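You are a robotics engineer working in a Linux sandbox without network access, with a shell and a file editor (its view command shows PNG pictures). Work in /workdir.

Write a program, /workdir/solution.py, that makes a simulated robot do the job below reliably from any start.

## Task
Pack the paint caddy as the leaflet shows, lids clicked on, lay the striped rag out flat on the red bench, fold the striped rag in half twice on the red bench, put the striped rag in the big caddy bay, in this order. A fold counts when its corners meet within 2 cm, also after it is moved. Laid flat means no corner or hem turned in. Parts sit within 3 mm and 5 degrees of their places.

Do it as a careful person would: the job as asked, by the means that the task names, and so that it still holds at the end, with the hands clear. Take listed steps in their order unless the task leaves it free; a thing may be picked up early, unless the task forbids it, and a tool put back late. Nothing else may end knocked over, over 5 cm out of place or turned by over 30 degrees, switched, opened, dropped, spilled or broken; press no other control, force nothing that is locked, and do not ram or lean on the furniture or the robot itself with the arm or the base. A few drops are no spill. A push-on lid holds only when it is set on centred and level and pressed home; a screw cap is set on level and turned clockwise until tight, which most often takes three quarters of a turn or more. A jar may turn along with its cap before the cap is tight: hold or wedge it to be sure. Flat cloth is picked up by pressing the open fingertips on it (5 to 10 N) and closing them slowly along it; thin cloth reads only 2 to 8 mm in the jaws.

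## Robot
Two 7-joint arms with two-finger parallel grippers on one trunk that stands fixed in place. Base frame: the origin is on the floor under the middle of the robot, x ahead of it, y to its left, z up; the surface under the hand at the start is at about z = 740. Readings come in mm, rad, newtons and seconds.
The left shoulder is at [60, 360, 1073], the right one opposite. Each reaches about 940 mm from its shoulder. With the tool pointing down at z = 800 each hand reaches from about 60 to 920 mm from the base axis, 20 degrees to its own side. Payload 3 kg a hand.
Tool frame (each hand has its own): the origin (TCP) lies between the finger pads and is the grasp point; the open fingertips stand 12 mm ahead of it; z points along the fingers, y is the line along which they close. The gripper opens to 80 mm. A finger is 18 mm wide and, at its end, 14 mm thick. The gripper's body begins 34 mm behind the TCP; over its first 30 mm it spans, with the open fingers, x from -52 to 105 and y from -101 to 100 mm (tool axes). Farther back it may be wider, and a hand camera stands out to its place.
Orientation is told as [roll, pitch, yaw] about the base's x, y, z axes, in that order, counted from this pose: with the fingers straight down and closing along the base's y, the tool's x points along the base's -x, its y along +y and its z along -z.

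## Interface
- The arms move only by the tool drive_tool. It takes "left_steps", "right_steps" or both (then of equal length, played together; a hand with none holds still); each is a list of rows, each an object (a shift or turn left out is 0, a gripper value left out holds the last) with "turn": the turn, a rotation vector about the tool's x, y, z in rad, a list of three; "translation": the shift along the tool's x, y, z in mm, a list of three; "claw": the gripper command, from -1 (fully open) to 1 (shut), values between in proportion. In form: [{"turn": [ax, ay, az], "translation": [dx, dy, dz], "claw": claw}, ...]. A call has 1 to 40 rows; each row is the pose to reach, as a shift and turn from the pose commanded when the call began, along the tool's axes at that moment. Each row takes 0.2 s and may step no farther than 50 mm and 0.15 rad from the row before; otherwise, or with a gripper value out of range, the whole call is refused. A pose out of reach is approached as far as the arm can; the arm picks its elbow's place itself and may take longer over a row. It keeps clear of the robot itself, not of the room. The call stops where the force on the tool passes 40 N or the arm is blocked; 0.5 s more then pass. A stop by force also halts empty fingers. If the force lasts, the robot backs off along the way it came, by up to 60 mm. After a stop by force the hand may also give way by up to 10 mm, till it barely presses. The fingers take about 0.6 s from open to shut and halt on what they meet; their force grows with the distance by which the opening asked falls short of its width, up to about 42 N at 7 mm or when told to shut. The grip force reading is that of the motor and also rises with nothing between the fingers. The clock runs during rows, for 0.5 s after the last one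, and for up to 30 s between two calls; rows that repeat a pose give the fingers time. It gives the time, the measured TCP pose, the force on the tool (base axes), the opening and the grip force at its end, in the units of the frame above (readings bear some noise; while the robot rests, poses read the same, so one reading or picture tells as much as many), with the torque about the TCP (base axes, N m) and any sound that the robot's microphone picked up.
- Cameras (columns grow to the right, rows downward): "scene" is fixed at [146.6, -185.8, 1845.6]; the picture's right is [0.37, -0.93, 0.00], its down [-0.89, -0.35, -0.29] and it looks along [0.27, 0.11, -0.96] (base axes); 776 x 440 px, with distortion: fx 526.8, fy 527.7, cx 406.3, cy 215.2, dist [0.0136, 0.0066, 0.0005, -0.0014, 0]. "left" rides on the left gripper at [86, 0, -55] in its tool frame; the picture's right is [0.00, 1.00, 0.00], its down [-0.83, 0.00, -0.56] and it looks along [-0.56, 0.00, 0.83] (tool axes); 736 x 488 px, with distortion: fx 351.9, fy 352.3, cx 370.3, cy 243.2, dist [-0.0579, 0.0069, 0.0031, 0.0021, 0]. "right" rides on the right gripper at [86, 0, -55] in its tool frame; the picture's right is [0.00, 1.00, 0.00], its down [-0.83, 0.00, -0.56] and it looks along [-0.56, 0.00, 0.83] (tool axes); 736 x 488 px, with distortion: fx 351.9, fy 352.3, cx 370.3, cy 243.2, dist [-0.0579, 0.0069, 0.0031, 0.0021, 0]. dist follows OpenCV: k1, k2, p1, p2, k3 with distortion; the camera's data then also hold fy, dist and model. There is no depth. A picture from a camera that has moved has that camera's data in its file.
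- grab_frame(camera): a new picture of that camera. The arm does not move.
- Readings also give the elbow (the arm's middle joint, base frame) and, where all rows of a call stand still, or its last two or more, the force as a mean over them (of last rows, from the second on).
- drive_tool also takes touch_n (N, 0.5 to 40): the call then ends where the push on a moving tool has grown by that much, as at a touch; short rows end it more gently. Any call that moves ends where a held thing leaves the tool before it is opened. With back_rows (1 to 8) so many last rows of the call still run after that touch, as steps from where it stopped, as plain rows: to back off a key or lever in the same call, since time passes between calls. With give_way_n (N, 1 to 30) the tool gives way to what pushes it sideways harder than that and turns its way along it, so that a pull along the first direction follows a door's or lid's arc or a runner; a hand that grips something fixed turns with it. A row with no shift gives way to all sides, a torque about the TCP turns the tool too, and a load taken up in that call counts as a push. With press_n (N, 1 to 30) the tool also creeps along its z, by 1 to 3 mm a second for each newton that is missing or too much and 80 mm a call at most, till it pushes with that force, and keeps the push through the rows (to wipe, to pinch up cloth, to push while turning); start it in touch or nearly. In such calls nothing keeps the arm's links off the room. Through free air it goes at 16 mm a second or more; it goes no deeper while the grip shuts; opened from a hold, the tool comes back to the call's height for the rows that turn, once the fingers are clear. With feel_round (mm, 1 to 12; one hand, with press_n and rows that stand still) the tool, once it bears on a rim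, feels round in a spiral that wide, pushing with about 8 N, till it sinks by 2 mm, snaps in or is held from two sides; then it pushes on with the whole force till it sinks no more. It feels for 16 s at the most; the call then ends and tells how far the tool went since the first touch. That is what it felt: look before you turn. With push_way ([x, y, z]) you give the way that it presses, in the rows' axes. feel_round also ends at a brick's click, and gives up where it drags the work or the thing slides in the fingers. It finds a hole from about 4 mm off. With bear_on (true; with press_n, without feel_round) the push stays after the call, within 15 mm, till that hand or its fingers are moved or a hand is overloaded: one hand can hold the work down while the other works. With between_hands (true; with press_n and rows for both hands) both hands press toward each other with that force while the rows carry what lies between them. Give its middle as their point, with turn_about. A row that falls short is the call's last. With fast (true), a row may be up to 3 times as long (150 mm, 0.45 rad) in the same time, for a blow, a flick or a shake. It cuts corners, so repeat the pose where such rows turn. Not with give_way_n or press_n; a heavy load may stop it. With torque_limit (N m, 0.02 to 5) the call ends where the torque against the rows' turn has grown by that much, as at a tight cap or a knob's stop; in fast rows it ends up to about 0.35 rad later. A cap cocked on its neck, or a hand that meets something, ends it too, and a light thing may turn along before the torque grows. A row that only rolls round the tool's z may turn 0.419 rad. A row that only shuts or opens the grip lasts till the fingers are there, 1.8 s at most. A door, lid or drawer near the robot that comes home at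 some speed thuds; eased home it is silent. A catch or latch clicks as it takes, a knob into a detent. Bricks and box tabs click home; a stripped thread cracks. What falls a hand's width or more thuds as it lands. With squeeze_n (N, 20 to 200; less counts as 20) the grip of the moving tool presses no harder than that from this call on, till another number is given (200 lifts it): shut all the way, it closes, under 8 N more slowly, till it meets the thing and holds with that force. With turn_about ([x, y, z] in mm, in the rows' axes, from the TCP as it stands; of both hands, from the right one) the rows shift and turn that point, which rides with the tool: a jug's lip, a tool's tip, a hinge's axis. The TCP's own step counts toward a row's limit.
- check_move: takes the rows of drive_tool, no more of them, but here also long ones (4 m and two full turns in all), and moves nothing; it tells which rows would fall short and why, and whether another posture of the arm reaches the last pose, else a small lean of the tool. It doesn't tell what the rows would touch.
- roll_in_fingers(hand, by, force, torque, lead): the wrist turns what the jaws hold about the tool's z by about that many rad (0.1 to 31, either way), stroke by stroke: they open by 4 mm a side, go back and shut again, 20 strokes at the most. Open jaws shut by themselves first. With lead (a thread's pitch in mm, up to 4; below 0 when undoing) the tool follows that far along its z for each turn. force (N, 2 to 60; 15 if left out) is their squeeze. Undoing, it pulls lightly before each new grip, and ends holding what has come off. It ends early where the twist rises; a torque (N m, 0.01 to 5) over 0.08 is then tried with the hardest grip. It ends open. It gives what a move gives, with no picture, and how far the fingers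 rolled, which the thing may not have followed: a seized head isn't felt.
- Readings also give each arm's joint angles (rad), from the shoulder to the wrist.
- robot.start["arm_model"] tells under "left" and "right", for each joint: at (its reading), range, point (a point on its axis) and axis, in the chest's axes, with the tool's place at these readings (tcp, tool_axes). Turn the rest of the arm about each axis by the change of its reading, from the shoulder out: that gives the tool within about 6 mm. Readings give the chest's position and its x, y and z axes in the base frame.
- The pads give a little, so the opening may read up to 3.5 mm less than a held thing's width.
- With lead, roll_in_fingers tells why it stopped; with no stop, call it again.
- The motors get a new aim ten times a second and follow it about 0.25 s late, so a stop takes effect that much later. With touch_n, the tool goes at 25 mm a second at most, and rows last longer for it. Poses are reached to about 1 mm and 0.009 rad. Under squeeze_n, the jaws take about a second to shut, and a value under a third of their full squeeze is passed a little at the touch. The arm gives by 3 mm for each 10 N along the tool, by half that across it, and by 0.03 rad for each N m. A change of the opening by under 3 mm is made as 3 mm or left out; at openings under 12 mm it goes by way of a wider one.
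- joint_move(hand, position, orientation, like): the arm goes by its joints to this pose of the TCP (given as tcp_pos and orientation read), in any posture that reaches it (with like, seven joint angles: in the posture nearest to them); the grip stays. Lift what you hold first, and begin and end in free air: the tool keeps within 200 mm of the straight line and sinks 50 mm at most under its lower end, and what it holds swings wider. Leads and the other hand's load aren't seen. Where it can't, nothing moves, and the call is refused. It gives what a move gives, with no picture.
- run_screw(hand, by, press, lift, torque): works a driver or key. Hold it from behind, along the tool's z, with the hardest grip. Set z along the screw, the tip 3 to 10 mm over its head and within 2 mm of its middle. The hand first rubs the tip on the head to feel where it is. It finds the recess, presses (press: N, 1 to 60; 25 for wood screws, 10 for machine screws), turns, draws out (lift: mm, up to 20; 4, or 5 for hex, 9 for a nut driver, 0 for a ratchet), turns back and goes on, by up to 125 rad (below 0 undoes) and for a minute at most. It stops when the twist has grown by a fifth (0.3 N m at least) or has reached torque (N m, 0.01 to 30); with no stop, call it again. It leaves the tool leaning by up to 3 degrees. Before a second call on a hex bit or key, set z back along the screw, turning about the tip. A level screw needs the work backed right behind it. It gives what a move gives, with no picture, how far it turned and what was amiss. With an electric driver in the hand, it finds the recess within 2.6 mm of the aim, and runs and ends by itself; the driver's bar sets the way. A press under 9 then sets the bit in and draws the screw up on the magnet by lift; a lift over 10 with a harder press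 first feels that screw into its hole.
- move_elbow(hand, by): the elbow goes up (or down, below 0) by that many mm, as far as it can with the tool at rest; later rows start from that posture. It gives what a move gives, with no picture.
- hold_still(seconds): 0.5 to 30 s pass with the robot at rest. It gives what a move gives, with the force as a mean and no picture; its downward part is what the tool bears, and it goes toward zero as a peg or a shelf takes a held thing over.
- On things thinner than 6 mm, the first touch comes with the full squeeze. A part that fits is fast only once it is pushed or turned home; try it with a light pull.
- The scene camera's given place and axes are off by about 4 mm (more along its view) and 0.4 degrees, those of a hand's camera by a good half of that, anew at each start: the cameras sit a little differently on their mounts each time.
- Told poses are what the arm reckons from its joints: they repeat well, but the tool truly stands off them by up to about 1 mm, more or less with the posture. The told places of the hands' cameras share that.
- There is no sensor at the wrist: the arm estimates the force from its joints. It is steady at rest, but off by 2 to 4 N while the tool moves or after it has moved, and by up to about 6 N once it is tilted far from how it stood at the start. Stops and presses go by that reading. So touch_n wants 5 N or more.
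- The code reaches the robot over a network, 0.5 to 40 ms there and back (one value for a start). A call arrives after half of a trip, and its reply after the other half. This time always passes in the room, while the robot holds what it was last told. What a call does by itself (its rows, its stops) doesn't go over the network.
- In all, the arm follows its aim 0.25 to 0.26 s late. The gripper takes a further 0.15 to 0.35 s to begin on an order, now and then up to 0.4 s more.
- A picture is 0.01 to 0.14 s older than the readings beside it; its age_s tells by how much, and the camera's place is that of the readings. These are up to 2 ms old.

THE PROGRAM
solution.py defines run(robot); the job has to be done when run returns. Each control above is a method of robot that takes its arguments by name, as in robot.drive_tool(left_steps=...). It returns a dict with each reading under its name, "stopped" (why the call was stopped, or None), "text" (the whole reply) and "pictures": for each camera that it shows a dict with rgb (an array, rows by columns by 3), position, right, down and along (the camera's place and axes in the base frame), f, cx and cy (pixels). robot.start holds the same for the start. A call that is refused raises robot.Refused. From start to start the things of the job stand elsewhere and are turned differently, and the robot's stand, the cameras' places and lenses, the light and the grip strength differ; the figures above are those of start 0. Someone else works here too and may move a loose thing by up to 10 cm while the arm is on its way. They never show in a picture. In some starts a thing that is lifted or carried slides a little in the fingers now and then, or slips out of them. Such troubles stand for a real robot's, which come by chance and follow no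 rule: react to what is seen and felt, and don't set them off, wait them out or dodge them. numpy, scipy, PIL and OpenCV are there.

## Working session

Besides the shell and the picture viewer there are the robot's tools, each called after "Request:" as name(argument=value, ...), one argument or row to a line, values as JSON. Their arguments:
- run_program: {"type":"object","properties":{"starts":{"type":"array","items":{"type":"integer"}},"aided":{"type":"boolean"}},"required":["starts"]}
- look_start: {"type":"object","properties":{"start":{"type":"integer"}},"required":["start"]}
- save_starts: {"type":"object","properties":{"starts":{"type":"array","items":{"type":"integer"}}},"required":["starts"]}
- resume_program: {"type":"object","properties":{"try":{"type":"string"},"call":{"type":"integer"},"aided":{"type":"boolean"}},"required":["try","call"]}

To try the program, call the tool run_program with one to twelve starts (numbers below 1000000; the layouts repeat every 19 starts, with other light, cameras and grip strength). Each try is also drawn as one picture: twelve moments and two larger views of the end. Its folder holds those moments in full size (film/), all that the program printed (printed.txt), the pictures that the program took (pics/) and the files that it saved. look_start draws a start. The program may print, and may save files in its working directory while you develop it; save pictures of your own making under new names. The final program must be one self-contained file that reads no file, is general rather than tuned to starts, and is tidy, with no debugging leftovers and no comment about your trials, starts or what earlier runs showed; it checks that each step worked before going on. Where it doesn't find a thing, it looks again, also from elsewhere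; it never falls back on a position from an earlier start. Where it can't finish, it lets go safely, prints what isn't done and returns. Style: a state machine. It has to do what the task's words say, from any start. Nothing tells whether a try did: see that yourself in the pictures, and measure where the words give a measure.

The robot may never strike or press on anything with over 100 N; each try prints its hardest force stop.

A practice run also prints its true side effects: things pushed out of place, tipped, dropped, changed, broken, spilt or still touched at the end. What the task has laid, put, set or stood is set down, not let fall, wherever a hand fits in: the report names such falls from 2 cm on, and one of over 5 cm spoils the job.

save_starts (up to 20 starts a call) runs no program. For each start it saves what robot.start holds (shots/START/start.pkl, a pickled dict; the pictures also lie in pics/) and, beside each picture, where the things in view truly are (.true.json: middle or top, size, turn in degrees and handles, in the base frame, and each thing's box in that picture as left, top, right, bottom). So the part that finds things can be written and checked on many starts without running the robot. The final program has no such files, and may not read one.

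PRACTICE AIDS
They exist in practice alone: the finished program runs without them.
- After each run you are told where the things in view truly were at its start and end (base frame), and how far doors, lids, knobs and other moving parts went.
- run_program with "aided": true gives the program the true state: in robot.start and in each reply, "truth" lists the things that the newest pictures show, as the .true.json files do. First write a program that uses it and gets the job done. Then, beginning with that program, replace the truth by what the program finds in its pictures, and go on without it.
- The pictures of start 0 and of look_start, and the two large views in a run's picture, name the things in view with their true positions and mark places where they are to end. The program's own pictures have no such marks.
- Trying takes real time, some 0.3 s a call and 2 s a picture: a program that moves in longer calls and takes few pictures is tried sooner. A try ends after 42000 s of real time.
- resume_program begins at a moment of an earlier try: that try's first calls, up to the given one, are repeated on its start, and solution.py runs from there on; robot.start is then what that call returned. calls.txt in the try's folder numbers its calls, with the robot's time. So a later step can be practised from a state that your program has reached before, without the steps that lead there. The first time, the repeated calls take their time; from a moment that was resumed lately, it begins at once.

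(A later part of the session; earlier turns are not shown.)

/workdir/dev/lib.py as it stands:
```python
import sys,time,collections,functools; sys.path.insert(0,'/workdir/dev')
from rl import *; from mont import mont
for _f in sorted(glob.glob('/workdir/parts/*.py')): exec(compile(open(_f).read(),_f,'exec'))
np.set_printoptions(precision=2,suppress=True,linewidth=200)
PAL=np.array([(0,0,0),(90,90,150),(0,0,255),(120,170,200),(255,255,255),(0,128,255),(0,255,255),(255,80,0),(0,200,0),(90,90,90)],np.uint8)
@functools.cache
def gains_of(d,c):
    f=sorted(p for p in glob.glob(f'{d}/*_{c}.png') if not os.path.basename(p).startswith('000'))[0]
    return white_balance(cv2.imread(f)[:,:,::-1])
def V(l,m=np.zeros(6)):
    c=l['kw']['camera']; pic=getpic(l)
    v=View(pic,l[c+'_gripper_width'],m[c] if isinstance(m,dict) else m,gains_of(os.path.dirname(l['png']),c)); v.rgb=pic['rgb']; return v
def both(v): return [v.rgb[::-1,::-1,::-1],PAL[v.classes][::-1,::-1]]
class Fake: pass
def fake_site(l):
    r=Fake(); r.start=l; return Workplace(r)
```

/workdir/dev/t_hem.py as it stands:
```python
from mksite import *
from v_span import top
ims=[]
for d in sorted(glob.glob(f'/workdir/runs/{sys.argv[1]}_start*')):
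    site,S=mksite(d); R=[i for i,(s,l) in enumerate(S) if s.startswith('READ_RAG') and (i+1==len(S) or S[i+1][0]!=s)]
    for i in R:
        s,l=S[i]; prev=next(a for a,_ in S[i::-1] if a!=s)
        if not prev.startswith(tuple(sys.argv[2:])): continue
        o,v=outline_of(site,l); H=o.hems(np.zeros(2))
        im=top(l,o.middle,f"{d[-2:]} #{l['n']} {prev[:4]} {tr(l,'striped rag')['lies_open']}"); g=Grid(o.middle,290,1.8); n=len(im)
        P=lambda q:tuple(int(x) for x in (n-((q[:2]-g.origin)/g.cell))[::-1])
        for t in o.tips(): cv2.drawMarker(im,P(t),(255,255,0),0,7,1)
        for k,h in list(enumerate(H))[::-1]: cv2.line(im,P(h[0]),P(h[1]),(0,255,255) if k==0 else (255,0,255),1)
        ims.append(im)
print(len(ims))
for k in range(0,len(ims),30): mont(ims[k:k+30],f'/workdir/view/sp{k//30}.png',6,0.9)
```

View /workdir/view/o.png

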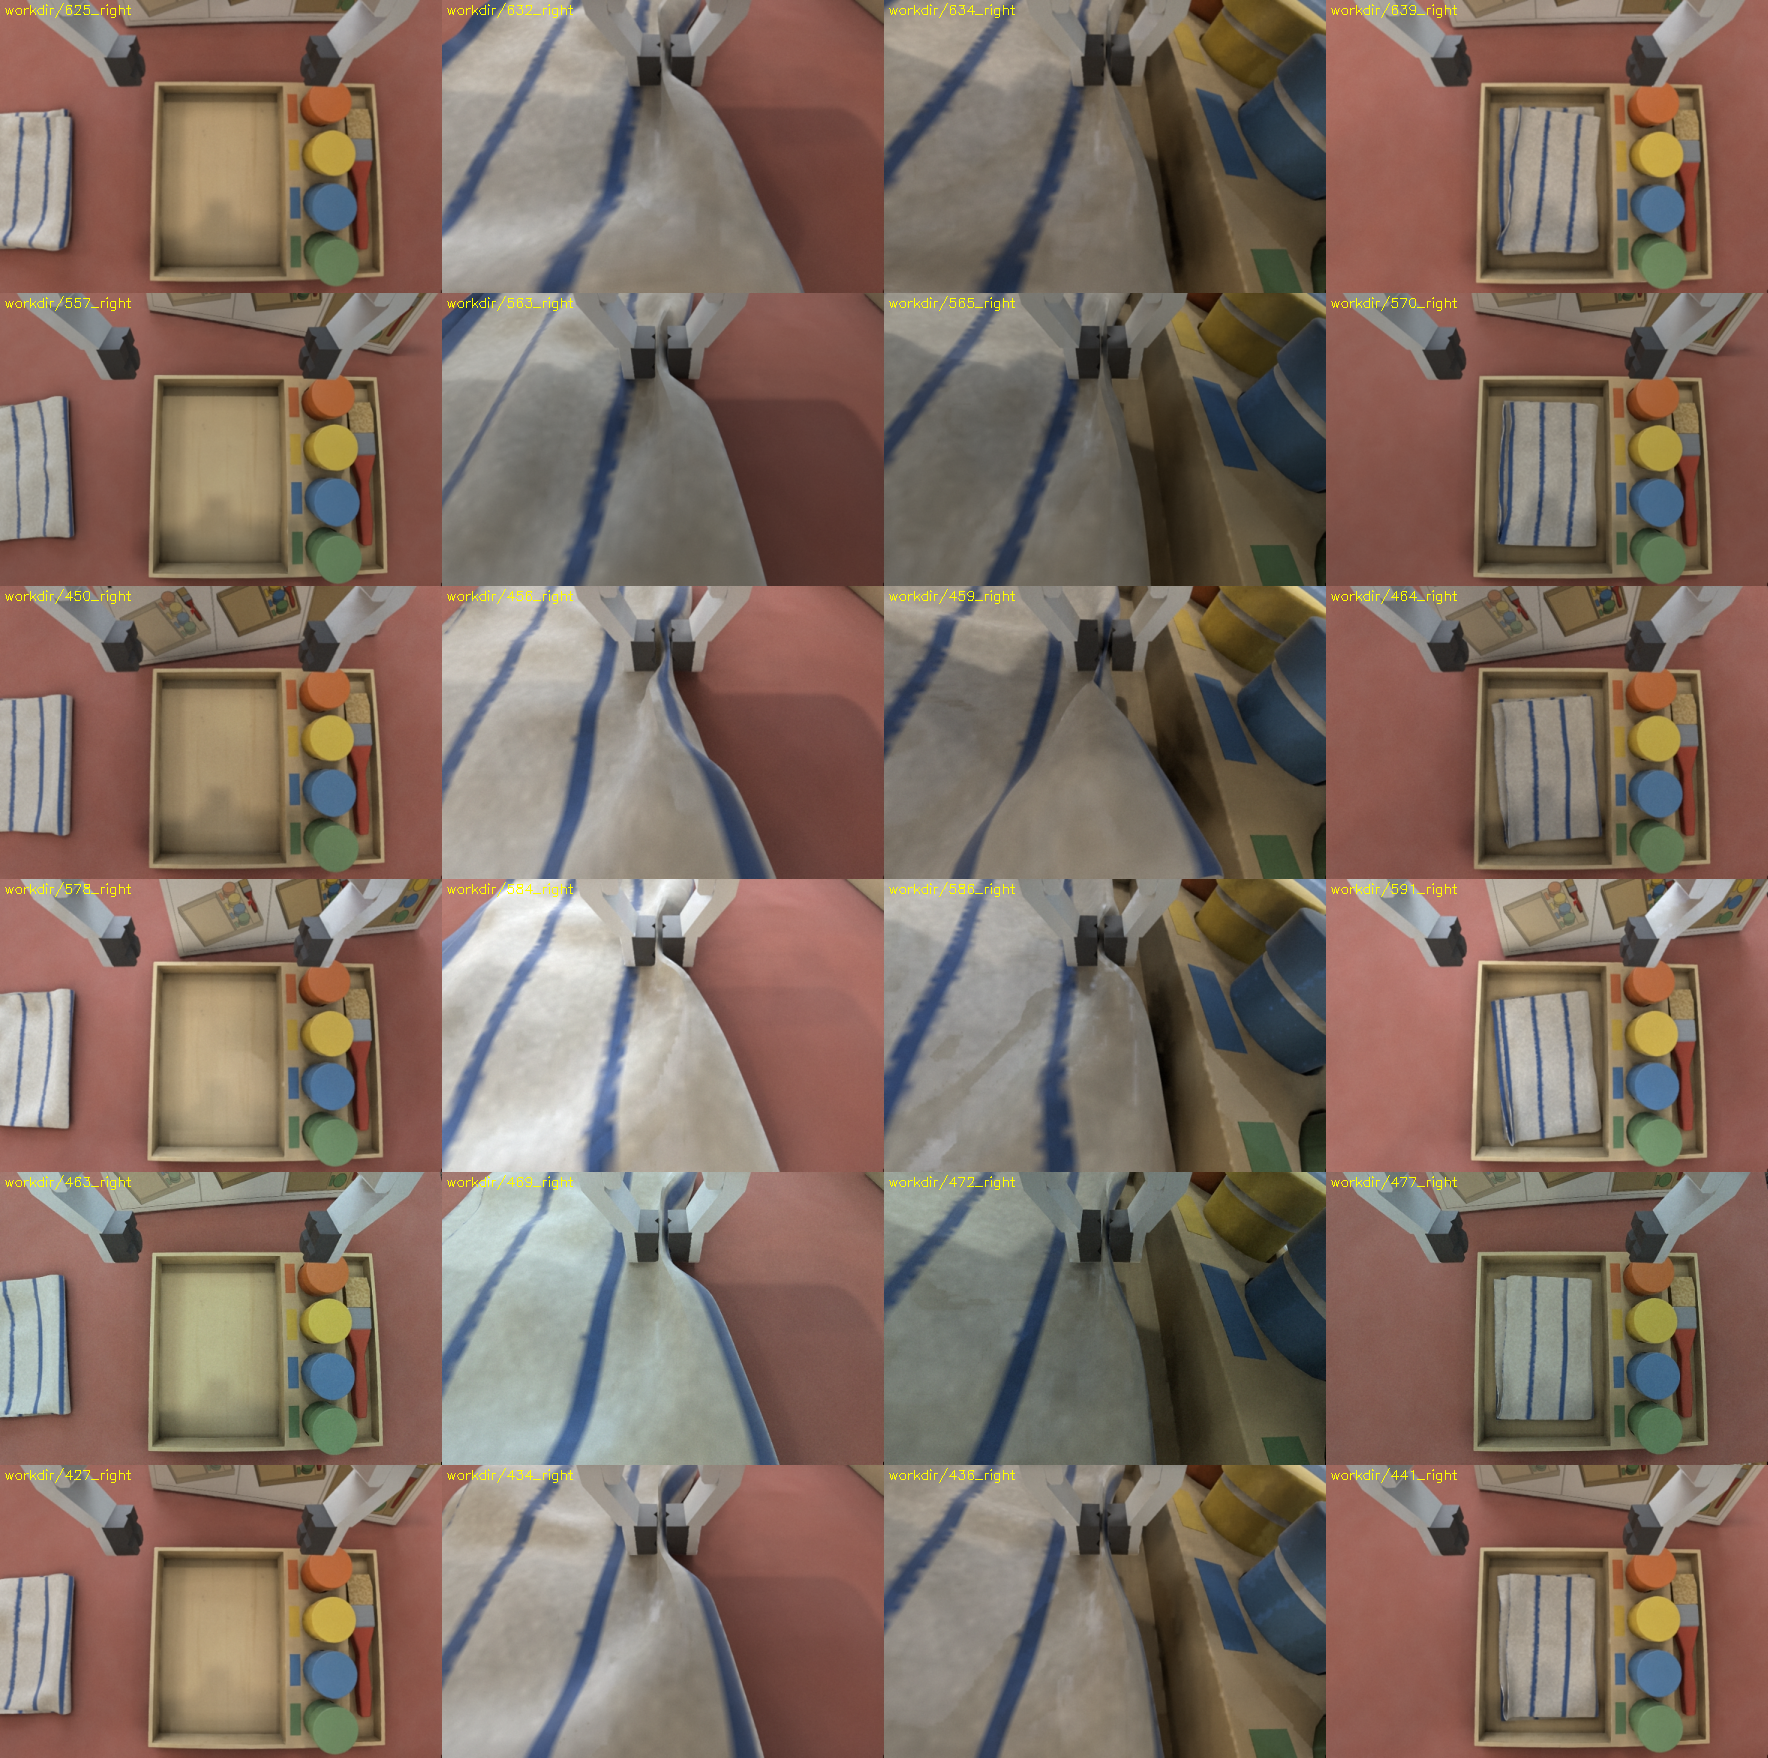

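```bash
cd /workdir
cd dev; cat v_spread.py; python3 t_hem.py 032 SPAN SPREAD 2>&1 | tail -40 | cut -c1-200; ls ../view/sp*
```

```text
from lib import *
import sys
ims=[]
for d in sorted(glob.glob(f'/workdir/runs/{sys.argv[1]}_start*')):
    S=states(d)
    for i,(s,l) in enumerate(S):
        if s.startswith('READ_RAG') and S[i-1][0].startswith('SPREAD'):
            t=tr(l,'striped rag'); v=V(l)
            c=np.array(t['own_corners'],float)
            g=Grid(np.array(t['centre'][:2]),290,1.5)
            cells=g.level(743)
            px=v.project(cells.reshape(-1,3)).reshape(cells.shape[:2]+(2,)).astype(np.float32)
            im=cv2.remap(v.rgb[:,:,::-1].copy(),px[...,0],px[...,1],cv2.INTER_LINEAR)
            for k,q in enumerate(c):
                ij=((q[:2]-g.origin)/g.cell).astype(int); cv2.circle(im,(int(ij[1]),int(ij[0])),4,(0,255,0),1)
            p=S[i-1][1]
            for h in HANDS:
                ij=((np.array(p[h+'_tcp_pos'][:2])-g.origin)/g.cell).astype(int); cv2.drawMarker(im,(int(ij[1]),int(ij[0])),(0,255,255),0,10,1)
            im=im[::-1,::-1].copy()
            cv2.putText(im,f"{d[-2:]} #{l['n']} {t['lies_open']} z{[int(z-740) for z in c[:,2]]}",(4,14),0,0.5,(255,255,255),1)
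            ims.append(im)
print(len(ims))
for k in range(0,len(ims),15): mont(ims[k:k+15],f'/workdir/view/sp{k//15}.png',5,1.0)
Traceback (most recent call last):
  File "/workdir/dev/t_hem.py", line 9, in <module>
    o,v=outline_of(site,l); H=o.hems(np.zeros(2))
        ~~~~~~~~~~^^^^^^^^
  File "/workdir/dev/mksite.py", line 17, in outline_of
    return rag_on_bench(site,[Folder(site).blanked(c,v)]),v
           ~~~~~~~~~~~~^^^^^^^^^^^^^^^^^^^^^^^^^^^^^^^^^^
  File "/workdir/parts/45_cloth.py", line 146, in rag_on_bench
    return Outline(grid, ~bare.any(axis=0), (seen == BLUE).any(axis=0), shown.any(axis=0))
  File "/workdir/parts/45_cloth.py", line 26, in __init__
    raise Setback("the rag is not to be seen")
lib.Setback: the rag is not to be seen
../view/sp0.png
../view/sp1.png
```

```bash
cd /workdir && ls parts dev && wc -l parts/*.py
```

```text
dev:
45_cloth_031.py.txt
50_rag_023.py.txt
50_rag_026.py.txt
50_rag_031.py.txt
50_rag_tandem.py.txt
base0.py
build.sh
cam.py
colstat.py
e1.py
e2.py
e3.py
e4.py
e4_016.py
e4_021.py
e5.py
e6.py
e7.py
ed.py
evalsight.py
last.sh
lg.sh
lib.py
mksite.py
mont.py
pm.sh
rl.py
rs.sh
rx.py
site.py.txt
spy.py
summ.py
t2.py
t_a.py
t_cal.py
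t_confirm.py
t_dry.py
t_edge.py
t_f2.py
t_heap.py
t_hem.py
t_hold.py
t_rag.py
t_rag2.py
t_sc.py
t_sc2.py
t_slide.py
t_survey.py
t_z.py
tail.py
v024.py
v031.py
v_f2.py
v_span.py
v_spread.py
v_stow.py
x7.py

parts:
10_motion.py
20_sight.py
30_cell.py
40_pack.py
45_cloth.py
50_rag.py
90_main.py
   223 parts/10_motion.py
   531 parts/20_sight.py
   280 parts/30_cell.py
   591 parts/40_pack.py
   155 parts/45_cloth.py
   599 parts/50_rag.py
    54 parts/90_main.py
  2433 total
```

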